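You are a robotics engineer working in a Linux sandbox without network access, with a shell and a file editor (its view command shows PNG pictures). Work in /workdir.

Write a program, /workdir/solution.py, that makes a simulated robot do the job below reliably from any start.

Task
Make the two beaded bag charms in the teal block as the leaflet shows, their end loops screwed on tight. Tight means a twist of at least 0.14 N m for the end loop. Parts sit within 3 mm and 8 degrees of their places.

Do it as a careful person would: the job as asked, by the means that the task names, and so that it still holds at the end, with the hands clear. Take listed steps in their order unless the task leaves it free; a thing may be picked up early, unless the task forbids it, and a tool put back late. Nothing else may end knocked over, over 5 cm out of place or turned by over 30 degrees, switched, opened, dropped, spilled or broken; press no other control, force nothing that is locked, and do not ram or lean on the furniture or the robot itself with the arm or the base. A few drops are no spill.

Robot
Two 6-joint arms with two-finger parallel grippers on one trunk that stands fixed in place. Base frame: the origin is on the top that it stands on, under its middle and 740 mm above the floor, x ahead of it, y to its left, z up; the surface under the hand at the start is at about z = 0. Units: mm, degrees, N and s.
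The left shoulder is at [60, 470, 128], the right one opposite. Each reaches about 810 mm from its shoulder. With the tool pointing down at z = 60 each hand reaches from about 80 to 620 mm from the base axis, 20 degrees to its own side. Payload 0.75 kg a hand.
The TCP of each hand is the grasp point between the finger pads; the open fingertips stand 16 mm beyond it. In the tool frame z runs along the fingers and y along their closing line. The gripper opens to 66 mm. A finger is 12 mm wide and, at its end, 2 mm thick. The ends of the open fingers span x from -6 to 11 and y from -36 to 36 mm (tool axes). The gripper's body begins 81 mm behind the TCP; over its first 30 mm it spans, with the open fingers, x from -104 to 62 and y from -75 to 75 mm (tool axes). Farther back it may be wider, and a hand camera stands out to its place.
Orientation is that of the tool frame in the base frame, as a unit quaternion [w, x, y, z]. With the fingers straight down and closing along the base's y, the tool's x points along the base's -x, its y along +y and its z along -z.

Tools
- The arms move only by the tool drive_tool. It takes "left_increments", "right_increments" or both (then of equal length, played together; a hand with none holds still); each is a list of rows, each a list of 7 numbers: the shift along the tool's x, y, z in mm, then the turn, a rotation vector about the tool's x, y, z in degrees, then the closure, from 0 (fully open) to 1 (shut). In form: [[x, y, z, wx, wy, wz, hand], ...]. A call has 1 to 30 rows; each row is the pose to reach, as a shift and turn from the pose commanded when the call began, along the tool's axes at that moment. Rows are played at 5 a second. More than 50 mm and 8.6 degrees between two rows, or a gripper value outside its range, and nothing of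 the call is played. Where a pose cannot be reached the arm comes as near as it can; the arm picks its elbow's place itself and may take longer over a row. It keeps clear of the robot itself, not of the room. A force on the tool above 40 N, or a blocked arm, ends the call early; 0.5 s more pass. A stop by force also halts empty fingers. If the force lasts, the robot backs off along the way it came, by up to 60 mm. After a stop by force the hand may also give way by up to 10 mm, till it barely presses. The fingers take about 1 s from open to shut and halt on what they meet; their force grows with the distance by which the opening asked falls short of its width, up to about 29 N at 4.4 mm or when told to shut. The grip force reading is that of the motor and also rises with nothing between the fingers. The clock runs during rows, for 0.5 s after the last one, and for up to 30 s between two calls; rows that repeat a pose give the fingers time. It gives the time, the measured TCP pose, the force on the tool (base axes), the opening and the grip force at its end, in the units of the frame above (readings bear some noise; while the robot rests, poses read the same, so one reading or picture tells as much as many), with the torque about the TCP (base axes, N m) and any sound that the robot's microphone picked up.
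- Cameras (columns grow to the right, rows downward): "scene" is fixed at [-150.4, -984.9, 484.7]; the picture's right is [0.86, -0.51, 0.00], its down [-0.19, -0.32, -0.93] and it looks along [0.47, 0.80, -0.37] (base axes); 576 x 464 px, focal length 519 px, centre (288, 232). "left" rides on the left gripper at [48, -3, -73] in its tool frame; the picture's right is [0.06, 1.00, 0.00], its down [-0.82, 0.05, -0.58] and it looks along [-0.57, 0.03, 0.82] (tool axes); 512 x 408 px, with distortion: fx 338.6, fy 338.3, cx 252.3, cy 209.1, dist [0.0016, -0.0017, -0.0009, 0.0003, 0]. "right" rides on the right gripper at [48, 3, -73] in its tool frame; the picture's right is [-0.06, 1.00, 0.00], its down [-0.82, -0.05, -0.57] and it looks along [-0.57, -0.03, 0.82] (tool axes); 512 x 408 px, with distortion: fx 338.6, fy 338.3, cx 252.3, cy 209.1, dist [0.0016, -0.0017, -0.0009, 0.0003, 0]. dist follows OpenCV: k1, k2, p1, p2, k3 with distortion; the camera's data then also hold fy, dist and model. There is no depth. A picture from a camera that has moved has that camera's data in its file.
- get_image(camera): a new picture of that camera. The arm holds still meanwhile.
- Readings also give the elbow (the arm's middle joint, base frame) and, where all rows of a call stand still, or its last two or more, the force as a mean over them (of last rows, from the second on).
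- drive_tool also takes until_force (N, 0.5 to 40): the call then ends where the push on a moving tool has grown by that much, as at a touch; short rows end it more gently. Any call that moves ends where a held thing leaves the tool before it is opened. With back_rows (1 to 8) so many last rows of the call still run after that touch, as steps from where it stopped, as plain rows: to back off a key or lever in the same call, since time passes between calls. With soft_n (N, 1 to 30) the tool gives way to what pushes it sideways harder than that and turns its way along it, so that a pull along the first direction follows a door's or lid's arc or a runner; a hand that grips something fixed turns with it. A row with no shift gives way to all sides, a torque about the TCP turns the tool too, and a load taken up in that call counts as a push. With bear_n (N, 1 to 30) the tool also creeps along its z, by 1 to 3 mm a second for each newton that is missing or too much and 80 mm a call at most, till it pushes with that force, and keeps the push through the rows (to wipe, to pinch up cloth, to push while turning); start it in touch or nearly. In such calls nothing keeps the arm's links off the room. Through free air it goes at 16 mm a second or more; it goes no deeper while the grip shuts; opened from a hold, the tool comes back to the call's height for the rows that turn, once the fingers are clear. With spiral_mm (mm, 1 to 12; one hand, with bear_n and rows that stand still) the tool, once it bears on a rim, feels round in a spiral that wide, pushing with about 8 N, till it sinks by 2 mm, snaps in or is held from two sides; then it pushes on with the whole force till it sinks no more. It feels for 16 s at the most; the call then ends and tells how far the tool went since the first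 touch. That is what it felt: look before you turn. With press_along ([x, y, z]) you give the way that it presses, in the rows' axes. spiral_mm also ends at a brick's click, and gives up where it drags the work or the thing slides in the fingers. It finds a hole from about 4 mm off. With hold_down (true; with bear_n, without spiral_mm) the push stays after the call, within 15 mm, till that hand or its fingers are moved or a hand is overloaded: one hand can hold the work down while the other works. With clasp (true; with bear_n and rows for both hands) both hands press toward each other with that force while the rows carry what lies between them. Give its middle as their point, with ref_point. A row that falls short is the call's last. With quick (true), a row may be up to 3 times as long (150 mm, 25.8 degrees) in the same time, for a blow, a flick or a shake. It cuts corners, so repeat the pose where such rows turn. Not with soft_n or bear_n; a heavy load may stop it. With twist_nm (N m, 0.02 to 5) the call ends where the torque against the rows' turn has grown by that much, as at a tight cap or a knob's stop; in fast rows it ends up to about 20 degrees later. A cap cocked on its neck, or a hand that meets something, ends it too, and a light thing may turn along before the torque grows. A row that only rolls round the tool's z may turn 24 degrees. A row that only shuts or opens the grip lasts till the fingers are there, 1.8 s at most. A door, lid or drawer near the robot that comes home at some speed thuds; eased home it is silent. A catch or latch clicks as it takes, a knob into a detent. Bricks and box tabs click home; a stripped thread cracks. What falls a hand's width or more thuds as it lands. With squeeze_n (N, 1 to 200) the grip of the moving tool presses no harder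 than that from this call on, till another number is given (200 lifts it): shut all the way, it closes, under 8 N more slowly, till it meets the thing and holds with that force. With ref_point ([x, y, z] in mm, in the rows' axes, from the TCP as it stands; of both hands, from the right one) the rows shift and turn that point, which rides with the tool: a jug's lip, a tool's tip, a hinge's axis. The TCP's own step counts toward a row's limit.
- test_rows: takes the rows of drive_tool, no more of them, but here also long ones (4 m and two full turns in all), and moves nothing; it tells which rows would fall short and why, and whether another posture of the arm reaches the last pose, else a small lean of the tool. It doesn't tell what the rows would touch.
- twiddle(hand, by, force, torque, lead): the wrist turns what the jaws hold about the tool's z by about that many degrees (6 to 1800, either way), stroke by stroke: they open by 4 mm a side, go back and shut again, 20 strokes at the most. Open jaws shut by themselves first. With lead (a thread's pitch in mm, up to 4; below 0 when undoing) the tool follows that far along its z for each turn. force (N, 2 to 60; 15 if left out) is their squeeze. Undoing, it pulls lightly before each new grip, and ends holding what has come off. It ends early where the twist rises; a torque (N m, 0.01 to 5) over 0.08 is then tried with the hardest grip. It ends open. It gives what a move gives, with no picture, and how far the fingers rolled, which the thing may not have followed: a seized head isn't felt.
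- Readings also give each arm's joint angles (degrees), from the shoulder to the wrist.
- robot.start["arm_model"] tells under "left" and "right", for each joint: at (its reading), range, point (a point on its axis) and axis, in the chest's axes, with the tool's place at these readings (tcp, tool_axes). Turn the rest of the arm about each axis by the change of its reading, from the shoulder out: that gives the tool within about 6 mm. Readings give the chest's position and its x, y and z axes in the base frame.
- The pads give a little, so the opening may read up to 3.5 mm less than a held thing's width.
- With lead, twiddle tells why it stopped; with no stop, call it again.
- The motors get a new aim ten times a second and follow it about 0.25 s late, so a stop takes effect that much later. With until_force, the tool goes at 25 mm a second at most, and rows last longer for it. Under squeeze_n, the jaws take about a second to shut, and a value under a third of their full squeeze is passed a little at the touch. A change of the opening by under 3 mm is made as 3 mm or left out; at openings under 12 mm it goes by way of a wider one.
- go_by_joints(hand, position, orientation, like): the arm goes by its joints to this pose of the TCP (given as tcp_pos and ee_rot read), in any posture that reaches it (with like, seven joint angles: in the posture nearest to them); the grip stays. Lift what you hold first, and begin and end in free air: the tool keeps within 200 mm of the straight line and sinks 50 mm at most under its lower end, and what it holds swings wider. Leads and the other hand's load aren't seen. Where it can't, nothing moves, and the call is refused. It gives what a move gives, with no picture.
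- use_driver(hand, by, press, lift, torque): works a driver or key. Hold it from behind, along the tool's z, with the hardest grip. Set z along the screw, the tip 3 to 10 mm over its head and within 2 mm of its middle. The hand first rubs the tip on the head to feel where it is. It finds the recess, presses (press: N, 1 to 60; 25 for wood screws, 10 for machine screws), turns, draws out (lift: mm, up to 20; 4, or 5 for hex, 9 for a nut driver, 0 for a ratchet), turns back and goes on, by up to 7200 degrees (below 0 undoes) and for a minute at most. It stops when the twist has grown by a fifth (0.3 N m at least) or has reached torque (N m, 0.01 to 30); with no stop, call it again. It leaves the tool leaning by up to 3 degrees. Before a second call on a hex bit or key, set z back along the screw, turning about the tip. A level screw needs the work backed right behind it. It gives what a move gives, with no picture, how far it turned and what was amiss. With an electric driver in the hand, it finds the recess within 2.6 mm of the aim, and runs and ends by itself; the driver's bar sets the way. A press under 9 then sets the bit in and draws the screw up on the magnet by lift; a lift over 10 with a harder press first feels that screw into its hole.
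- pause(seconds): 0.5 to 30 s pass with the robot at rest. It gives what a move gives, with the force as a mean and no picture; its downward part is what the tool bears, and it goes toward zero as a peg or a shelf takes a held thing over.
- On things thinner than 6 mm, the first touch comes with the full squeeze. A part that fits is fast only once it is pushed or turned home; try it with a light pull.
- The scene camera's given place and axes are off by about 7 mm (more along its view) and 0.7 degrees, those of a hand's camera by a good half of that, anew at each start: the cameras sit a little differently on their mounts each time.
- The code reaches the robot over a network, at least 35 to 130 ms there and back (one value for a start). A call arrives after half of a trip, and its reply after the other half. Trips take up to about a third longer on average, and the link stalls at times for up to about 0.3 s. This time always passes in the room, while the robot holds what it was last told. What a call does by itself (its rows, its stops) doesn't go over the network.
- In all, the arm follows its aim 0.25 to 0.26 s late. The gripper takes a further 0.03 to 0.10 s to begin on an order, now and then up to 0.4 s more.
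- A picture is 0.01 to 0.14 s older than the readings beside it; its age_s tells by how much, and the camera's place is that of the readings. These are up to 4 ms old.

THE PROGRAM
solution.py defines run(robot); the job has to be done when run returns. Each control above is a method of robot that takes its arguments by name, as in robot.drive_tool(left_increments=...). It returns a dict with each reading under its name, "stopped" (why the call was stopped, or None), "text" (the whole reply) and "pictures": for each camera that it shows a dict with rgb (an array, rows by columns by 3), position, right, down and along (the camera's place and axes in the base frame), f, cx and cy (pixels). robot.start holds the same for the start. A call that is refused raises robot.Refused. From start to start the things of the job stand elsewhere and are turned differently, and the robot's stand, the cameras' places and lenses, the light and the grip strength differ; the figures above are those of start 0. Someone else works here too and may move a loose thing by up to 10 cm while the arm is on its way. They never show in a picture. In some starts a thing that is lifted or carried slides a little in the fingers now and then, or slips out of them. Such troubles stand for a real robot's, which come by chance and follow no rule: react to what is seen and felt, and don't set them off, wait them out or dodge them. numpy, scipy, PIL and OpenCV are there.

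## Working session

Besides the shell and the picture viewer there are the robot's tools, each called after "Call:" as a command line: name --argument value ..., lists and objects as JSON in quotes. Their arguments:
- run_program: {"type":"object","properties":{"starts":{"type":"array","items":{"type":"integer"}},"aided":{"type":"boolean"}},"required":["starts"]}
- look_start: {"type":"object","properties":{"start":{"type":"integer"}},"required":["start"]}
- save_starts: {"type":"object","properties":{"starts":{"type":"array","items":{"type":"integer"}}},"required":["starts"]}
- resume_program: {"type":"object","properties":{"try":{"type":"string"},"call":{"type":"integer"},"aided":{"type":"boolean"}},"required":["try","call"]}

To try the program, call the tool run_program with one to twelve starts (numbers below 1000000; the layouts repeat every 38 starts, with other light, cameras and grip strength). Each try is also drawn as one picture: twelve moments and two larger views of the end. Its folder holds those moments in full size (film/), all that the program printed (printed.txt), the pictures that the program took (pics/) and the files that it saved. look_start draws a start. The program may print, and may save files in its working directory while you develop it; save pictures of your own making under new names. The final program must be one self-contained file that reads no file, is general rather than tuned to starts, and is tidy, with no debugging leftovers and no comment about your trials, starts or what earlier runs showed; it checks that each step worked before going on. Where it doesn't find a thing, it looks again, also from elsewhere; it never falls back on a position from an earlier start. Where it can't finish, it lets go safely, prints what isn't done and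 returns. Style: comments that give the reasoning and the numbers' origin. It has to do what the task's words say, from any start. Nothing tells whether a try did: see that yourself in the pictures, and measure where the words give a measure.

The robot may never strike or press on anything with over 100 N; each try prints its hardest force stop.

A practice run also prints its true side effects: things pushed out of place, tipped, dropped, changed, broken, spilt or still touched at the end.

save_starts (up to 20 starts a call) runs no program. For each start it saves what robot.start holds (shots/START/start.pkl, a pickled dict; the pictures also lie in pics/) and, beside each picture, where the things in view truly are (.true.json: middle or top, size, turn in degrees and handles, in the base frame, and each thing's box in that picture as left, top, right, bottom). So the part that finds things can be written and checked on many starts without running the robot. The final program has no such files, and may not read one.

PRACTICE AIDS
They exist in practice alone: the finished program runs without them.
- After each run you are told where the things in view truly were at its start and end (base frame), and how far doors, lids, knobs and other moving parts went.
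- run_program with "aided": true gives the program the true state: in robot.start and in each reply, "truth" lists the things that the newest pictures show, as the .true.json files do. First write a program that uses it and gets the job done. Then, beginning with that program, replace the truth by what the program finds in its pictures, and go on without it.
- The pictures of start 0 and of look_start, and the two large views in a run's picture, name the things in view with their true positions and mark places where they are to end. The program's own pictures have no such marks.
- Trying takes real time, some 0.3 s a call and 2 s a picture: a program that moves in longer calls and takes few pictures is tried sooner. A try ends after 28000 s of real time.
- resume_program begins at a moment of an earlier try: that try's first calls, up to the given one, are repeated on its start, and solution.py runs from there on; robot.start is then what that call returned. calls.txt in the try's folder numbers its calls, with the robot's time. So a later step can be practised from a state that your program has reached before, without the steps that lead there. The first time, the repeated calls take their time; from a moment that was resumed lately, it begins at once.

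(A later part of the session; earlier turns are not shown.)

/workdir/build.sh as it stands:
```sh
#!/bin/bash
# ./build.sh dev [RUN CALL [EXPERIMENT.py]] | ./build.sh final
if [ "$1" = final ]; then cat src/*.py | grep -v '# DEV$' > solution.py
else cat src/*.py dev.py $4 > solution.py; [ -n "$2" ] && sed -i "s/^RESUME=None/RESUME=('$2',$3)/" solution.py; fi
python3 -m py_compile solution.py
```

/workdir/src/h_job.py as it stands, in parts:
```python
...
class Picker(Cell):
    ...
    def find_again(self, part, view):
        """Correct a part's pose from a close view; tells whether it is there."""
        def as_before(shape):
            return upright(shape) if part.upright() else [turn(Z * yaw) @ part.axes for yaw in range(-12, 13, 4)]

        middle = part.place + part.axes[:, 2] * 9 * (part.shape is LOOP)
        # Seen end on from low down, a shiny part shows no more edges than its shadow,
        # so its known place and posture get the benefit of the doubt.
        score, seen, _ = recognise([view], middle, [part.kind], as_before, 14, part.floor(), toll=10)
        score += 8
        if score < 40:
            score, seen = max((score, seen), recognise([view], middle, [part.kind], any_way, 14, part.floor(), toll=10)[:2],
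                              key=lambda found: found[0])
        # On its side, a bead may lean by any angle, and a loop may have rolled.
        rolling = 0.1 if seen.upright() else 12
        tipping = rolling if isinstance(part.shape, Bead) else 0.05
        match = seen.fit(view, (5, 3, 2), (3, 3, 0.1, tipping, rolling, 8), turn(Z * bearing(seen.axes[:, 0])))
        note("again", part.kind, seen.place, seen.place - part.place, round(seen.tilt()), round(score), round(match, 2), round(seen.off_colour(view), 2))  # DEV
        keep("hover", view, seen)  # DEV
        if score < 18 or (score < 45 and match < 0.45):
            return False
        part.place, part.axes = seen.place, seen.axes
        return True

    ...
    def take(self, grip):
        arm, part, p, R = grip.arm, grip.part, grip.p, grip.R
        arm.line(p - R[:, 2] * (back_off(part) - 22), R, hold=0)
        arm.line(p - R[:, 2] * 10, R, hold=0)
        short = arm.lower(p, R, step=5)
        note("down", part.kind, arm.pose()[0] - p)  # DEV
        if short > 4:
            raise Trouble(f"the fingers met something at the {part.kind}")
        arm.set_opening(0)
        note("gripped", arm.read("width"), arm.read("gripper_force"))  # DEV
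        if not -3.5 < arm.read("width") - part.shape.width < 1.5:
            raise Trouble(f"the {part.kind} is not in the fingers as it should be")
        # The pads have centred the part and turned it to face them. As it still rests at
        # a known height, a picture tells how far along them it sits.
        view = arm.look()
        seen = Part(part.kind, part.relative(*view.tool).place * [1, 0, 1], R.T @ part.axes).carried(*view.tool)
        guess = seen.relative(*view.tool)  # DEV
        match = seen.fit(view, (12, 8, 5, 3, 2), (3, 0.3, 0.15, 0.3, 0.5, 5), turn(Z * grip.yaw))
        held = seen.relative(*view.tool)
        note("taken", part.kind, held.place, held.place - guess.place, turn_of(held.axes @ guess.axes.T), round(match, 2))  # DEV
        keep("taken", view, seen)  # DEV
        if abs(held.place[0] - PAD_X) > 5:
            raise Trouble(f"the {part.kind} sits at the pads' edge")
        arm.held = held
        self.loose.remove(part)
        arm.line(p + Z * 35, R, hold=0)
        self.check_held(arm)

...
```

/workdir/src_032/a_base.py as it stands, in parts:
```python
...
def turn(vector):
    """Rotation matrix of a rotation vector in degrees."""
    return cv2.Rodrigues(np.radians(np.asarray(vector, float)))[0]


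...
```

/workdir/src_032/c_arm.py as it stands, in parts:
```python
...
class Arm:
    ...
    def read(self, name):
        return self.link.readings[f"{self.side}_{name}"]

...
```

```bash
cd /workdir; python3 - <<'E'
p='src/h_job.py'
s=open(p).read()
s=s.replace("""        if score < 18 or (score < 45 and match < 0.45):
            return False
""","""        # The lower the score, the larger the share of its edges that has to be found.
        if score < 10 or match < (0.6 if score < 18 else 0.45 if score < 45 else 0):
            return False
""")
s=s.replace("""        # a known height, a picture tells how far along them it sits.
""","""        # a known height, a picture tells how far along them it sits; one from low down less so.
""")
s=s.replace("""(3, 0.3, 0.15, 0.3, 0.5, 5), turn(Z * grip.yaw))""","""(3, 0.3, 1 if grip.lean > 30 else 0.15, 0.3, 0.5, 5),
                         turn(Z * grip.yaw))""")
open(p,'w').write(s)
E
sed -n 270,312p src/h_job.py; cat x3.py; ./build.sh dev && echo ok
```

```text
        arm = self.active
        self.lost_at, R = arm.pose()
        if not arm.holding():
            arm.held = None
            arm.set_opening(max(arm.read("width") + 12, 36))
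        arm.rise(170)
        if arm.held is not None:
            rest = self.plan_rest(arm, arm.held, -np.degrees(np.arcsin(R[2, 0])), self.arms, self.lost_at, self.obstacles())
            if rest is None:
                raise GiveUp(f"there is no free spot for the {arm.held.kind}")
            self.set_down(arm, *rest)


# ------------------------------------------------------------------ the job

# The leaflet's steps: both bars, then the beads layer by layer, then both end loops.
PATTERN = {"left": ["bar", "red", "gold", "white", "black", "pink", "loop"],
           "right": ["bar", "green", "black", "blue", "gold", "yellow", "loop"]}
FOOT_Z = 24.0               # the middle of a seated bar's foot: the sockets are 10 mm deep
TIP_HEIGHT = FOOT_Z + BAR.TIP
# A bar either stands flat in its socket, or jams there at 6 degrees or more: 10 mm off at its tip.
LEANING = 5.5
# Where a hole that has missed the rod's tip is tried next, in mm along the tool's x and y.
MISSES = ((0, 0), (1.3, 0), (-1.3, 0), (0, 1.3), (0, -1.3), (2.6, 0), (-2.6, 0))
STROKES = 14                # the thread takes about four turns
# Twist readings in N m, of which the wrist's friction makes up about 0.025: the one
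# aimed at, and the one that will do where a weak grip slips round the barrel first.
TIGHT, TIGHT_ENOUGH = 0.2, 0.175


def righted(R, part):
    """The tool axes nearest to R that hold this part, given in tool axes, upright."""
    axis = R @ part.axes[:, 2]
    return swing(axis * np.sign(axis[2]), Z) @ R


class Job(Picker):
    def socket(self, name, z):
        return block_points(self.block, [0, SOCKET_Y[name], z])

    def plumb(self, name, point):
        """A point on a bar, or, if the bar leans, where that point belongs."""
        own = self.socket(name, point[2])

# fault injection
FAULTS={('gold','left'):'side',('black','right'):'onblock',('white','left'):'entered',('blue','right'):'table',('black','left'):'tip',('loop','left'):'caught',('loop','right'):'miss',('pink','left'):'side',('yellow','right'):'table'}
def _drop(arm):
    arm.set_opening(45); arm.set_opening(0); note('FAULT dropped',arm.pose()[0])
_over=Job.over_tip
def _over2(self,arm,name,R,miss):
    f=FAULTS.pop((arm.held.kind,name),None)
    if f=='side':
        self.travel(arm,self.socket(name,150)+np.array([12,-np.sign(SOCKET_Y[name])*20,0]),R); _drop(arm)
    if f=='table':
        p=arm.pose()[0]; self.travel(arm,at_height(p,110),arm.pose()[1]); _drop(arm)
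    if f=='onblock':
        p=block_points(self.block,[18,0,BLOCK_TOP+22]); Rb=facing(self.block[2]+90); self.travel(arm,at_height(p,170),Rb); arm.line(p,Rb); _drop(arm); arm.line(at_height(p,170),Rb)
    if f=='miss':
        FAULTS[arm.held.kind,name]='side'; return _over(self,arm,name,R,(0,4.5))
    p,R=_over(self,arm,name,R,miss)
    if f=='tip': _drop(arm); self.check_held(arm)
    if f=='entered': arm.lower(p-Z*8,R,3); _drop(arm); self.check_held(arm)
    if f=='caught': p=p-Z*3.5
    return p,R
Job.over_tip=_over2
ok
```

```bash
cd /workdir; cat src/a_base.py src/i_run.py; cat dev.py
```

```text
"""Make the two beaded bag charms in the teal block.

The arms' readings are some degrees off, so both arms first calibrate themselves
on the block with their hand cameras. The parts are then found by matching their
outlines, and each one is looked at again from close by, taken, stood upright if
it lies, seen in the fingers, put in its place and seen there. The end loops are
turned stroke by stroke until the wrist feels that they are tight.

Units are mm, degrees, N and N m. A pose is a place p and a matrix of axes R.
"""

import contextlib
import itertools

import cv2
import numpy as np
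from scipy import ndimage
from scipy.optimize import least_squares

# ---------------------------------------------------------------- geometry

X, Y, Z = np.eye(3)


def turn(vector):
    """Rotation matrix of a rotation vector in degrees."""
    return cv2.Rodrigues(np.radians(np.asarray(vector, float)))[0]


def turn_of(R):
    """Rotation vector in degrees of a rotation matrix (exact for tiny turns too)."""
    skew = np.array([R[2, 1] - R[1, 2], R[0, 2] - R[2, 0], R[1, 0] - R[0, 1]]) / 2
    sin, cos = np.linalg.norm(skew), (np.trace(R) - 1) / 2
    if cos < -0.9:
        return np.degrees(cv2.Rodrigues(R)[0].ravel())
    return np.degrees(skew * (np.arctan2(sin, cos) / sin if sin > 1e-9 else 1))


def unit(v):
    return v / np.maximum(np.linalg.norm(v, axis=-1, keepdims=True), 1e-9)


def norm(v):
    return float(np.linalg.norm(v))


def swing(a, b):
    """The least rotation that takes the unit vector a to b."""
    return turn(unit(np.cross(a, b)) * np.degrees(np.arccos(np.clip(a @ b, -1, 1))))


def wrap(angle, period=360):
    return (angle + period / 2) % period - period / 2


def bearing(v):
    return float(np.degrees(np.arctan2(v[1], v[0])))


def heading(angle):
    return turn(Z * angle)[:, 0]


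def at_height(p, z):
    return np.array([p[0], p[1], z], float)


def facing(yaw, lean=0.0):
    """Tool axes with the fingers down and the hand camera looking toward `yaw`.

    A positive lean swings the fingertips toward `yaw`, which lowers the camera.
    """
    return turn(Z * yaw) @ turn(-Y * lean) @ np.diag([-1.0, 1.0, -1.0])


# -------------------------------------------------------------- kinematics

# Link lengths and joint ranges are those of robot.start["arm_model"], turned
# back to zero angles. The left arm reads its three roll joints mirrored.
SHOULDER = {"left": np.array([60.0, 470, 128]), "right": np.array([60.0, -470, 128])}
MIRROR = {"left": np.array([-1, 1, 1, -1, 1, -1]), "right": np.ones(6)}
AXES = np.array([Z, Y, Y, Z, Y, Z])
LINKS = np.array([[0, 0, 0], [0, 0, 0], [59.55, 0, 300], [0, 0, 0], [0, 0, 300], [0, 0, 0]])
HAND_LENGTH = 199.8
# Kept inside the true ranges, and clear of the stretched elbow and the straight
# wrist, where small steps of the tool need large steps of the joints. The robot
# folds its elbow to 157 degrees at most, to keep the wrist off the upper arm.
LOWEST = np.array([-170, -95, 24, -150, 14, -168])
HIGHEST = np.array([170, 66, 152, 150, 122, 168])


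def forward(side, q):
    """TCP place, tool axes, and the joints' places and axes for the angles q."""
    p, R, places, axes = SHOULDER[side], np.eye(3), [], []
    for link, axis, angle in zip(LINKS, AXES, q):
        p = p + R @ link
        places.append(p)
        axes.append(R @ axis)
        R = R @ turn(axis * angle)
    return p + R[:, 2] * HAND_LENGTH, R, np.array(places), np.array(axes)


def jacobian(side, q):
    """Shift (mm) and turn (degrees) of the TCP for a degree of each joint."""
    p, _, places, axes = forward(side, q)
    return np.vstack([np.radians(np.cross(axes, p - places)).T, axes.T])


def inverse(side, p, R):
    """Joint angles with the elbow up; a pose too far away gives the stretched arm."""
    wrist = p - R[:, 2] * HAND_LENGTH - SHOULDER[side]
    upper, fore, far = norm(LINKS[2]), norm(LINKS[4]), norm(wrist)
    slope = np.arctan2(norm(wrist[:2]), wrist[2])

    def corner(a, b):
        return np.arccos(np.clip((a * a + far * far - b * b) / (2 * a * far), -1, 1))

    shoulder = np.degrees(slope - corner(upper, fore) - np.arctan2(LINKS[2][0], LINKS[2][2]))
    forearm = np.degrees(slope + corner(fore, upper))
    W = (turn(Z * bearing(wrist)) @ turn(Y * forearm)).T @ R
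    return np.array([bearing(wrist), shoulder, forearm - shoulder, bearing(W[:2, 2]),
                     np.degrees(np.arccos(np.clip(W[2, 2], -1, 1))), bearing([-W[2, 0], W[2, 1]])])


def slack(q):
    """Degrees that the joints have left to their nearest limit; below 0 out of reach."""
    return float(min(np.min(q - LOWEST), np.min(HIGHEST - q)))


def run(robot):
    job = Job(robot)
    setbacks = (GiveUp, Trouble, robot.Refused)
    try:
        job.make_charms()
    except setbacks as reason:
        if job.active is not None:
            with contextlib.suppress(*setbacks):
                job.get_clear()
            with contextlib.suppress(*setbacks):
                job.park(job.active)
        print(f"Stopped: {reason}.")
        for name, kinds in job.still_to_do().items():
            if kinds:
                print(f"Not done on the {name} charm: {', '.join(kinds)}.")
    else:
        print("Both charms stand in the block, with their end loops tight.")

# ---- dev helpers
import pickle, time, traceback, os
np.set_printoptions(precision=1, suppress=True, linewidth=200)
CALLS=[0]; KEPT=[]; NOTES=[]; JOB=[]; RAW={}; STATES={}; TRACE=[]
RESUME=None
_call=Link.call
def _logged(self,name,**a):
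    r=_call(self,name,**a); CALLS[0]+=1
    if name=='get_image': RAW['last']=(r['pictures'][a['camera']],r.get('truth'),CALLS[0])
    else: TRACE.append((CALLS[0],name,{k:v for k,v in r.items() if k not in('pictures','text')},[(x.aim) for x in JOB[0].arms],[_p(x.held) for x in JOB[0].arms]))
    if 'sound' in r.get('text',''): note('SOUND',[l for l in r['text'].split('\n') if 'sound' in l])
    return r
Link.call=_logged
_look=Arm.look
def _look2(self):
    v=_look(self); v.raw=RAW['last']; RAW.setdefault('all',[]).append(v); return v
Arm.look=_look2
def note(*a):
    t=JOB[0].link.readings['t'] if JOB else 0
    NOTES.append(' '.join(map(str,(CALLS[0],'%.0f'%t)+a))); open('notes.txt','a').write(NOTES[-1]+'\n')
def keep(tag,view,part): KEPT.append((tag,view.raw[2],part.kind,part.place.copy(),part.axes.copy()))
def _p(p): return p and (p.kind,p.place.copy(),p.axes.copy())
def state(job):
    return dict(block=job.block,fixed=job.fixed,loose=[_p(p) for p in job.loose],stacks={n:[_p(p) for p in s] for n,s in job.stacks.items()},
      active=job.active and job.active.side,arms=[dict(errors=a.errors,aim=a.aim,closure=a.closure,held=_p(a.held),fingertips=a.fingertips,open_width=a.open_width,given_mount=a.given_mount) for a in job.arms])
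def restore(job,S):
    job.block,job.fixed=S['block'],S['fixed']; job.loose=[Part(*p) for p in S['loose']]; job.stacks={n:[Part(*p) for p in s] for n,s in S['stacks'].items()}
    job.active=S['active'] and job.arms[S['active']=='right']
    for a,d in zip(job.arms,S['arms']):
        a.__dict__.update({k:v for k,v in d.items() if k!='lag'}); a.held=d['held'] and Part(*d['held']); a.correct(a.errors); a.lens.width=a.open_width; a.lens.mask_fingers()
_put=Job.put
LAYER={'left':0,'right':0}
def _put2(self,name):
    LAYER[name]+=1
    if len(self.stacks[name])>=LAYER[name] and RESUME and 'experiment' not in globals(): return
    STATES[CALLS[0]]=state(self); note('== PUT',self.next_part(name).kind,name); _put(self,name)
Job.put=_put2
def save(job):
    views=[dict(picture=v.raw[0],truth=v.raw[1],call=v.raw[2],q=v.q,side=v.arm.side,width=v.width) for v in RAW.get('all',[])]
    for v in views: v['picture']=dict(v['picture']); v['picture']['rgb']=cv2.imencode('.jpg',v['picture']['rgb'],[cv2.IMWRITE_JPEG_QUALITY,97,cv2.IMWRITE_JPEG_SAMPLING_FACTOR,cv2.IMWRITE_JPEG_SAMPLING_FACTOR_444])[1]
    pickle.dump(dict(views=views,kept=KEPT,errors=[a.errors for a in job.arms],block=job.block,start=RAW.get('start') or job.link.robot.start,states=STATES,trace=TRACE,end=state(job)),open('log.pkl','wb'))
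class _Rb:
    def __init__(s,robot,start): s._r=robot; s.start=start; s.Refused=robot.Refused
    def __getattr__(s,n): return getattr(s._r,n)
def run(robot):
    if RESUME:
        D=pickle.load(open(f'/workdir/runs/{RESUME[0]}/log.pkl','rb')); RAW['start']=D['start']
        job=Job(_Rb(robot,D['start'])); job.link.readings=robot.start; restore(job,D['states'][RESUME[1]]); CALLS[0]=RESUME[1]
        job.survey=lambda:None; job.take_stock=lambda k:None
    else: job=Job(robot)
    JOB.append(job)
    try: globals().get("experiment",Job.make_charms)(job); print('done',CALLS[0])
    except Exception as e: note(traceback.format_exc()); print('FAILED',repr(e))
    finally:
        print('troubles:',[n for n in NOTES if 'TROUBLE' in n]); save(job)
```

Call:
run_program --starts '[35,36,37,102,103,104]' --aided true

```text
start 35: the program ran to its end; ended at 1016 s after 623 calls; force stops 0; side effects: none; picture: runs/033_start35/film.png
truly, at the start (base frame, mm): charm bar middle [490.0, 136.0, 49.0], turned -108.0 degrees; round bead middle [238.0, 124.0, 9.0], turned -136.0 degrees; flat bead middle [441.0, -305.0, 5.0], turned 172.0 degrees; long bead middle [152.0, 146.0, 10.0], turned 173.0 degrees; flat bead middle [378.0, -209.0, 5.0], turned -111.0 degrees; faceted bead middle [450.0, 351.0, 8.0], turned -114.0 degrees; charm bar middle [472.0, -173.0, 49.0], turned -91.0 degrees; faceted bead middle [406.0, -125.0, 8.0], turned 129.0 degrees; flat bead middle [526.0, 205.0, 5.0], turned 72.0 degrees; round bead middle [357.0, 239.0, 9.0], turned 10.0 degrees; flat bead middle [424.0, -20.0, 5.0], turned -102.0 degrees; long bead middle [356.0, -247.0, 10.0], turned 175.0 degrees; end loop middle [304.0, 260.0, 8.0], turned -168.0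 degrees; end loop middle [503.0, -50.0, 8.0], turned 6.0 degrees; round stone middle [370.0, 605.0, 8.0], turned -90.0 degrees; oval stone middle [305.0, 610.0, 8.0], turned -65.0 degrees
truly, at the end (base frame, mm): charm bar middle [360.0, 52.0, 63.0], turned 179.0 degrees; round bead middle [360.0, 52.0, 43.0], turned -138.0 degrees; flat bead middle [361.0, -32.0, 80.0], turned -164.0 degrees; long bead middle [359.0, 52.0, 71.0], turned 160.0 degrees; faceted bead middle [360.0, 51.0, 97.0], turned 66.0 degrees; charm bar middle [360.0, -32.0, 63.0], turned -1.0 degrees; faceted bead middle [360.0, -32.0, 41.0], turned 137.0 degrees; round bead middle [360.0, -33.0, 67.0], turned 27.0 degrees; flat bead middle [359.0, 52.0, 56.0], turned 87.0 degrees; long bead middle [360.0, -33.0, 95.0], turned -167.0 degrees; end loop middle [360.0, 51.0, 121.0], turned -63.0 degrees; end loop middle [360.0, -33.0, 121.0], turned -91.0 degrees; oval stone middle [305.0, 610.0, 8.0], turned -65.0 degrees; round stone middle [370.0, 605.0, 8.0], turned -90.0 degrees
done 623
troubles: ['109 196 TROUBLE the green is not in the fingers as it should be']

start 36: the program ran to its end; ended at 904 s after 571 calls; force stops 0; side effects: none; picture: runs/033_start36/film.png
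truly, at the start (base frame, mm): charm bar middle [337.0, 57.0, 49.0], turned -130.0 degrees; round bead middle [90.0, 155.0, 9.0], turned 137.0 degrees; flat bead middle [183.0, -273.0, 5.0], turned 30.0 degrees; long bead middle [192.0, 325.0, 10.0], turned 164.0 degrees; flat bead middle [268.0, -206.0, 5.0], turned 62.0 degrees; faceted bead middle [253.0, 231.0, 8.0], turned -172.0 degrees; charm bar middle [294.0, -49.0, 49.0], turned -110.0 degrees; faceted bead middle [359.0, -49.0, 8.0], turned 94.0 degrees; flat bead middle [140.0, 185.0, 5.0], turned -46.0 degrees; round bead middle [44.0, 119.0, 9.0], turned -23.0 degrees; flat bead middle [320.0, -122.0, 5.0], turned -70.0 degrees; long bead middle [365.0, 11.0, 10.0], turned -37.0 degrees; end loop middle [140.0, 241.0, 8.0], turned 127.0 degrees; end loop middle [191.0, -155.0, 8.0], turned -172.0 degrees; leaflet middle [500.0, 8.0, 133.0], turned -92.0 degrees; bead pattern card middle [477.0, -361.0, 133.0], turned -107.0 degrees
truly, at the end (base frame, mm): charm bar middle [210.0, 52.0, 63.0], turned 177.0 degrees; round bead middle [210.0, 52.0, 43.0], turned 144.0 degrees; flat bead middle [210.0, -32.0, 80.0], turned 39.0 degrees; long bead middle [210.0, 51.0, 71.0], turned 131.0 degrees; flat bead middle [210.0, -32.0, 53.0], turned 95.0 degrees; faceted bead middle [210.0, 51.0, 97.0], turned 154.0 degrees; charm bar middle [210.0, -32.0, 63.0], turned -2.0 degrees; faceted bead middle [210.0, -32.0, 41.0], turned 53.0 degrees; flat bead middle [210.0, 51.0, 85.0], turned -45.0 degrees; round bead middle [210.0, -32.0, 67.0], turned -6.0 degrees; flat bead middle [210.0, 52.0, 56.0], turned -50.0 degrees; long bead middle [210.0, -32.0, 95.0], turned -99.0 degrees; end loop middle [211.0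, 52.0, 121.0], turned -29.0 degrees; end loop middle [209.0, -32.0, 121.0], turned 177.0 degrees; bead pattern card middle [477.0, -361.0, 133.0], turned -107.0 degrees; sign post middle [253.0, -733.0, 103.0], turned 90.0 degrees
done 571
troubles: []

start 37: the program ran to its end; ended at 1066 s after 682 calls; force stops 0; side effects: none; picture: runs/033_start37/film.png
truly, at the start (base frame, mm): charm bar middle [383.0, 59.0, 49.0], turned -119.0 degrees; round bead middle [252.0, 278.0, 9.0], turned 64.0 degrees; flat bead middle [305.0, -456.0, 5.0], turned 170.0 degrees; long bead middle [385.0, 173.0, 10.0], turned -164.0 degrees; flat bead middle [396.0, -226.0, 5.0], turned 170.0 degrees; faceted bead middle [326.0, 151.0, 8.0], turned 147.0 degrees; charm bar middle [272.0, -286.0, 49.0], turned -108.0 degrees; faceted bead middle [142.0, -160.0, 8.0], turned -170.0 degrees; flat bead middle [65.0, 158.0, 5.0], turned -141.0 degrees; round bead middle [161.0, 120.0, 9.0], turned -19.0 degrees; flat bead middle [348.0, -262.0, 5.0], turned -49.0 degrees; long bead middle [321.0, -209.0, 10.0], turned 101.0 degrees; end loop middle [173.0, 284.0, 8.0], turned 86.0 degrees; end loop middle [315.0, 70.0, 8.0], turned 23.0 degrees; leaflet middle [548.0, -91.0, 133.0], turned -87.0 degrees; bead pattern card middle [509.0, -459.0, 133.0], turned -90.0 degrees
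truly, at the end (base frame, mm): charm bar middle [260.0, -48.0, 63.0], turned -93.0 degrees; round bead middle [260.0, -48.0, 43.0], turned 75.0 degrees; flat bead middle [260.0, -133.0, 80.0], turned -143.0 degrees; long bead middle [260.0, -48.0, 71.0], turned 129.0 degrees; flat bead middle [260.0, -132.0, 53.0], turned 176.0 degrees; faceted bead middle [260.0, -48.0, 97.0], turned 129.0 degrees; charm bar middle [260.0, -132.0, 63.0], turned -2.0 degrees; faceted bead middle [261.0, -132.0, 41.0], turned 171.0 degrees; flat bead middle [260.0, -48.0, 85.0], turned -166.0 degrees; round bead middle [260.0, -132.0, 67.0], turned 54.0 degrees; flat bead middle [260.0, -49.0, 56.0], turned -21.0 degrees; long bead middle [260.0, -132.0, 95.0], turned 131.0 degrees; end loop middle [261.0, -48.0, 121.0], turned 18.0 degrees; end loop middle [260.0, -133.0, 121.0], turned -95.0 degrees; bead pattern card middle [509.0, -459.0, 133.0], turned -90.0 degrees
done 682
troubles: ['186 295 TROUBLE the black is not in the fingers as it should be']

start 102: the program ran to its end; ended at 948 s after 629 calls; force stops 0; side effects: none; picture: runs/033_start102/film.png
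truly, at the start (base frame, mm): charm bar middle [412.0, 114.0, 49.0], turned -66.0 degrees; round bead middle [369.0, -29.0, 9.0], turned -92.0 degrees; flat bead middle [251.0, -211.0, 5.0], turned 55.0 degrees; long bead middle [190.0, 170.0, 10.0], turned 84.0 degrees; flat bead middle [117.0, -153.0, 5.0], turned -53.0 degrees; faceted bead middle [340.0, 131.0, 8.0], turned 44.0 degrees; charm bar middle [199.0, -121.0, 49.0], turned -90.0 degrees; faceted bead middle [378.0, -238.0, 8.0], turned 12.0 degrees; flat bead middle [27.0, 211.0, 5.0], turned -57.0 degrees; round bead middle [161.0, 71.0, 9.0], turned 106.0 degrees; flat bead middle [380.0, -68.0, 5.0], turned 4.0 degrees; long bead middle [359.0, 39.0, 10.0], turned 175.0 degrees; end loop middle [307.0, 313.0, 8.0], turned 175.0 degrees; end loop middle [210.0, -163.0, 8.0], turned -61.0 degrees; leaflet middle [555.0, 14.0, 133.0], turned -90.0 degrees
truly, at the end (base frame, mm): charm bar middle [260.0, 52.0, 63.0], turned -93.0 degrees; round bead middle [260.0, 53.0, 43.0], turned -7.0 degrees; flat bead middle [261.0, -32.0, 80.0], turned 59.0 degrees; long bead middle [260.0, 52.0, 71.0], turned 70.0 degrees; faceted bead middle [260.0, 52.0, 97.0], turned -13.0 degrees; charm bar middle [260.0, -32.0, 63.0], turned -93.0 degrees; flat bead middle [260.0, 52.0, 85.0], turned -58.0 degrees; round bead middle [260.0, -32.0, 67.0], turned 142.0 degrees; flat bead middle [260.0, 53.0, 56.0], turned 133.0 degrees; end loop middle [260.0, 51.0, 121.0], turned -57.0 degrees; end loop middle [260.0, -33.0, 121.0], turned -69.0 degrees; bead pattern card middle [468.0, -424.0, 133.0], turned -114.0 degrees; round stone middle [270.0, 605.0, 8.0], turned -90.0 degrees; oval stone middle [205.0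, 610.0, 8.0], turned -65.0 degrees
done 629
troubles: []

start 103: the program ran to its end; ended at 649 s after 423 calls; force stops 0; side effects: ch bead14 is still touched; picture: runs/033_start103/film.png
truly, at the start (base frame, mm): charm bar middle [499.0, 64.0, 49.0], turned -139.0 degrees; round bead middle [327.0, 63.0, 9.0], turned 134.0 degrees; flat bead middle [471.0, -48.0, 5.0], turned -80.0 degrees; long bead middle [258.0, -62.0, 10.0], turned 88.0 degrees; flat bead middle [406.0, -304.0, 5.0], turned -74.0 degrees; faceted bead middle [414.0, 27.0, 8.0], turned -115.0 degrees; charm bar middle [358.0, -217.0, 49.0], turned -83.0 degrees; faceted bead middle [102.0, -236.0, 8.0], turned 59.0 degrees; flat bead middle [505.0, 17.0, 5.0], turned -164.0 degrees; round bead middle [322.0, 252.0, 9.0], turned -57.0 degrees; flat bead middle [532.0, -344.0, 5.0], turned 28.0 degrees; long bead middle [160.0, -255.0, 10.0], turned -68.0 degrees; end loop middle [165.0, 170.0, 8.0], turned 67.0 degrees; end loop middle [431.0, -171.0, 8.0], turned 126.0 degrees; leaflet middle [659.0, -83.0, 133.0], turned -88.0 degrees
truly, at the end (base frame, mm): charm bar middle [360.0, -48.0, 63.0], turned 0.0 degrees; round bead middle [359.0, -48.0, 43.0], turned -158.0 degrees; flat bead middle [359.0, -48.0, 57.0], turned 22.0 degrees; faceted bead middle [414.0, 27.0, 8.0], turned -115.0 degrees; charm bar middle [360.0, -132.0, 63.0], turned -90.0 degrees; flat bead middle [360.0, -49.0, 86.0], turned 97.0 degrees; round bead middle [360.0, -132.0, 67.0], turned -2.0 degrees; flat bead middle [532.0, -344.0, 5.0], turned 28.0 degrees; long bead middle [161.0, -261.0, 10.0], turned -75.0 degrees; end loop middle [165.0, 170.0, 8.0], turned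 67.0 degrees; end loop middle [431.0, -171.0, 8.0], turned 126.0 degrees
FAILED GiveUp('the gold is not in the fingers as it should be')
troubles: ['367 567 TROUBLE the gold is not in the fingers as it should be', '375 578 TROUBLE the gold is not in the fingers as it should be', '383 590 TROUBLE the gold is not in the fingers as it should be', '391 603 TROUBLE the gold is not in the fingers as it should be', '399 615 TROUBLE the gold is not in the fingers as it should be', '407 626 TROUBLE the gold is not in the fingers as it should be', '415 637 TROUBLE the gold is not in the fingers as it should be', '423 649 TROUBLE the gold is not in the fingers as it should be']

start 104: the program ran to its end; ended at 967 s after 648 calls; force stops 0; side effects: none; picture: runs/033_start104/film.png
truly, at the start (base frame, mm): charm bar middle [392.0, -61.0, 49.0], turned -65.0 degrees; round bead middle [186.0, 152.0, 9.0], turned -139.0 degrees; flat bead middle [315.0, -418.0, 5.0], turned -74.0 degrees; long bead middle [180.0, 28.0, 10.0], turned 127.0 degrees; flat bead middle [215.0, -414.0, 5.0], turned -3.0 degrees; faceted bead middle [334.0, 216.0, 8.0], turned 126.0 degrees; charm bar middle [300.0, -238.0, 49.0], turned -64.0 degrees; faceted bead middle [421.0, -276.0, 8.0], turned 32.0 degrees; flat bead middle [380.0, 90.0, 5.0], turned 62.0 degrees; round bead middle [248.0, 86.0, 9.0], turned 42.0 degrees; flat bead middle [259.0, -298.0, 5.0], turned 180.0 degrees; long bead middle [262.0, -418.0, 10.0], turned -32.0 degrees; end loop middle [195.0, 221.0, 8.0], turned -51.0 degrees; end loop middle [372.0, -177.0, 8.0], turned 163.0 degrees; leaflet middle [555.0, -63.0, 133.0], turned -90.0 degrees; bead pattern card middle [540.0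, -458.0, 133.0], turned -80.0 degrees
truly, at the end (base frame, mm): charm bar middle [260.0, -48.0, 63.0], turned -1.0 degrees; round bead middle [260.0, -48.0, 43.0], turned -107.0 degrees; flat bead middle [261.0, -132.0, 80.0], turned -36.0 degrees; long bead middle [260.0, -48.0, 71.0], turned 56.0 degrees; flat bead middle [260.0, -132.0, 53.0], turned 148.0 degrees; faceted bead middle [260.0, -48.0, 97.0], turned 142.0 degrees; charm bar middle [260.0, -132.0, 63.0], turned -93.0 degrees; faceted bead middle [261.0, -132.0, 41.0], turned -20.0 degrees; flat bead middle [260.0, -48.0, 85.0], turned 83.0 degrees; round bead middle [260.0, -133.0, 67.0], turned 127.0 degrees; flat bead middle [260.0, -48.0, 56.0], turned 137.0 degrees; long bead middle [260.0, -132.0, 95.0], turned 6.0 degrees; end loop middle [259.0, -48.0, 121.0], turned 148.0 degrees; end loop middle [260.0, -133.0, 121.0], turned -98.0 degrees; bead pattern card middle [540.0, -458.0, 133.0], turned -80.0 degrees
done 648
troubles: []
```

```bash
cd /workdir; grep -n "" runs/033_start103/notes.txt | sed -n '1,400p' | grep -v "rod\|over\|entry" | awk -F: '{$1="";print}' | tail -62 | cut -c1-170; echo; grep -B5 TROUBLE runs/033_start35/notes.txt | cut -c1-170; grep -B5 TROUBLE runs/033_start37/notes.txt | cut -c1-170; cat k.py | head -30
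```

```text
 340 530 taken black [ 3.5 -0.  11.5] [-0.  -0.   0.1] [-0.1 -0.   4.5] 0.89
 344 534 held black [ 3.5 -0.  11.5] [ 0.3 -0.1  0. ] [0.2 2.9 1.1] 0.61 far
 352 543 bottom [-0.2 -0.6  0.1]
 355 546 placed black [-0.5 -1.5  0. ] 36 [-15.] 0.04
 355 546 == PUT gold right
 355 546 fetch gold right [ 164.4 -255.     4.5] 60 0 4.9 None
 357 550 again gold [ 166.3 -251.5    4.4] [ 1.9  3.5 -0.1] 0 18 0.45 0.71
 361 557 found gold [ 157.7 -252.4    4.5] 0 22 2
 361 557 fetch gold right [ 157.7 -252.4    4.5] 105 0 5.5 None
 363 562 again gold [ 166.2 -251.3    4.5] [ 8.5  1.1 -0. ] 0 31 0.46 0.49
 366 565 down gold [-0.8 -1.4  0. ]
 367 567 gripped 15.5 33.6
 367 567 TROUBLE the gold is not in the fingers as it should be
 369 571 fetch gold right [ 166.2 -251.3    4.5] 135 0 5.1 None
 371 573 again gold [ 165.4 -251.3    4.5] [-0.9  0.   0. ] 0 47 0.51 0.36
 374 576 down gold [ 0.  -1.6  0. ]
 375 578 gripped 14.8 33.0
 375 578 TROUBLE the gold is not in the fingers as it should be
 377 582 fetch gold right [ 165.4 -251.3    4.5] 82 0 4.8 None
 379 586 again gold [ 166.8 -251.     4.5] [ 1.4  0.4 -0. ] 0 23 0.57 0.69
 382 589 down gold [-0.7 -0.3 -0.4]
 383 590 gripped 14.8 33.4
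 383 590 TROUBLE the gold is not in the fingers as it should be
 385 595 fetch gold right [ 166.8 -251.     4.5] 26 0 5.0 None
 387 598 again gold [ 169.2 -251.9    4.5] [ 2.4 -0.9  0. ] 0 23 0.57 0.76
 390 602 down gold [-0.6 -1.8 -0. ]
 391 603 gripped 15.5 32.7
 391 603 TROUBLE the gold is not in the fingers as it should be
 393 608 fetch gold right [ 169.2 -251.9    4.5] 4 0 5.0 None
 395 610 again gold [ 170.5 -256.4    4.5] [ 1.3 -4.5 -0. ] 0 42 0.49 0.46
 398 613 down gold [-0.6 -1.5 -0.1]
 399 615 gripped 14.8 32.7
 399 615 TROUBLE the gold is not in the fingers as it should be
 401 619 fetch gold right [ 170.5 -256.4    4.5] 335 0 5.2 None
 403 621 again gold [ 170.7 -258.     4.5] [ 0.2 -1.7  0. ] 0 51 0.54 0.4
 406 625 down gold [-0.1 -0.9  0.8]
 407 626 gripped 15.5 33.0
 407 626 TROUBLE the gold is not in the fingers as it should be
 409 630 fetch gold right [ 170.7 -258.     4.5] 305 0 5.5 None
 411 633 again gold [ 168.9 -260.2    4.5] [-1.8 -2.2 -0. ] 0 60 0.49 0.24
 414 636 down gold [-0.6 -1.9  0.3]
 415 637 gripped 14.8 33.3
 415 637 TROUBLE the gold is not in the fingers as it should be
 417 642 fetch gold right [ 168.9 -260.2    4.5] 277 0 6.0 None
 419 644 again gold [ 165.7 -260.6    4.5] [-3.2 -0.4 -0. ] 0 55 0.49 0.31
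 422 647 down gold [-0.3 -1.1  0.1]
 423 649 gripped 15.1 32.7
 423 649 TROUBLE the gold is not in the fingers as it should be
 423 649 Traceback (most recent call last) 
   File "solution.py", line 1983, in run
     try  globals().get("experiment",Job.make_charms)(job); print('done',CALLS[0])
          ~~~~~~~~~~~~~~~~~~~~~~~~~~~~~~~~~~~~~~~~~~~^^^^^
   File "solution.py", line 1910, in make_charms
     self.put(name)
     ~~~~~~~~^^^^^^
   File "solution.py", line 1967, in _put2
     STATES[CALLS[0]]=state(self); note('== PUT',self.next_part(name).kind,name); _put(self,name)
                                                                                  ~~~~^^^^^^^^^^^
   File "solution.py", line 1903, in put
     raise GiveUp(str(trouble))
 <run_path>.GiveUp  the gold is not in the fingers as it should be
 

102 182 == PUT green right
102 182 fetch green right [ 408.6 -128.5    7.5] 0 0 6.1 None
105 192 again green [ 408.5 -127.6    7.5] [-0.   0.9 -0. ] 0 72 0.96 0.18
108 195 down green [-0.8 -0.1 -0.2]
109 196 gripped 0.0 25.9
109 196 TROUBLE the green is not in the fingers as it should be
180 286 == PUT black right
180 286 fetch black right [ 395.3 -227.9    4.5] 90 0 4.8 None
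182 289 again black [ 397.  -228.3    4.5] [ 1.7 -0.4 -0. ] 0 68 0.94 0.07
185 293 down black [-0.1 -0.5  0.2]
186 295 gripped 0.0 26.1
186 295 TROUBLE the black is not in the fingers as it should be
from off import *
run,tag=sys.argv[1:3]; kinds=sys.argv[3].split(',') if len(sys.argv)>3 and sys.argv[3]!='all' else None
half=float(sys.argv[4]) if len(sys.argv)>4 else 20; size=int(sys.argv[5]) if len(sys.argv)>5 else 300
ims=[];L=[]
for r in run.split(','):
  job,V,D=load2(r)
  for t,c,kind,p,A in D['kept']:
    if t in tag.split(',') and (not kinds or kind in kinds):
        part=Part(kind,p,A); v=V[c]
        if kind=='rod':
            cc=v.project(p+Z*86); k=size/2/(half*v.scale(p+Z*86)); M=np.array([[k,0,size/2-k*cc[0]],[0,k,size/2-k*cc[1]]]); im=cv2.warpAffine(bgr(v),M,(size,size),flags=cv2.INTER_CUBIC)
            for u in (v.project(part.place+part.edges(v)[0])-cc)*k+size/2: cv2.circle(im,(int(u[0]*4),int(u[1]*4)),5,(0,255,0),-1,cv2.LINE_AA,2)
        else: im=crop(v,part,half,size)
        ims.append(im); L.append(f'{c} {t} {kind}')
mont(ims,max(1,1500//size),'tmp/k.png',labels=L); print(len(ims))
```

```bash
cd /workdir; grep -n "found\|gold\|yellow" runs/033_start103/notes.txt | head -30 | cut -c1-170; python3 k.py 033_start103 hover gold 25 300
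```

```text
3:45 84 found bar [ 360.8 -214.6   10. ] 0 60 8
4:45 84 found red [327.9  66.6   9. ] 0 52 8
5:45 84 found loop [ 426.6 -174.1    8. ] 90 52 8
6:45 84 found blue [320.5 256.6   9. ] 0 52 7
7:45 84 found green [ 106.4 -234.4    7.5] 0 51 3
8:45 84 found black [504.   23.    4.5] 0 50 7
9:45 84 found gold [472.2 -42.9   4.5] 0 46 8
10:45 84 found bar [498.3  70.8  10. ] 0 44 6
11:45 84 found black [ 409.9 -297.7    4.5] 0 42 4
12:45 84 found loop [155.2 176.8   8. ] 90 39 3
13:45 84 found pink [415.4  31.7   7.5] 0 36 8
14:45 84 found gold [ 164.1 -254.6    4.5] 0 35 2
15:45 84 found white [259.  -58.8  10. ] 0 35 8
81:195 349 == PUT gold left
82:195 349 fetch gold right [473.  -42.5   4.5] 75 15 5.4 [289.9  50.1  18.8]
83:198 352 again gold [473.2 -42.5   4.5] [ 0.3 -0.   0. ] 0 67 0.91 0.14
84:201 356 down gold [ 0.1 -0.5  0.7]
86:203 357 taken gold [ 4.3 -0.  13.8] [-0.1 -0.  -0.6] [ 0.3 -0.5  0.7] 0.84
87:208 364 held gold [ 4.3 -0.  13.8] [-0.1  0.  -0. ] [ 0.  -0.4 -0.1] 1.0 
89:212 370 fetch gold right [290.2  48.2   4.5] 111 0 5.0 None
90:214 372 again gold [290.2  47.8   4.5] [-0.  -0.4 -0. ] 0 72 0.85 0.09
91:217 376 down gold [ 0.3 -1.5 -0. ]
93:219 377 taken gold [ 3.9  0.  12.5] [ 0.5  0.  -0.2] [-0.   0.5 -6.4] 0.92
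94:223 382 held gold [ 3.9  0.  12.5] [-0. -0.  0.] [0.1 0.8 0.3] 0.94 
99:234 394 placed gold [-1.3 -2.2  0. ] 44 [-44.] 0.2
162:355 546 == PUT gold right
163:355 546 fetch gold right [ 164.4 -255.     4.5] 60 0 4.9 None
164:357 550 again gold [ 166.3 -251.5    4.4] [ 1.9  3.5 -0.1] 0 18 0.45 0.71
165:361 557 found gold [ 157.7 -252.4    4.5] 0 22 2
166:361 557 fetch gold right [ 157.7 -252.4    4.5] 105 0 5.5 None
11
```

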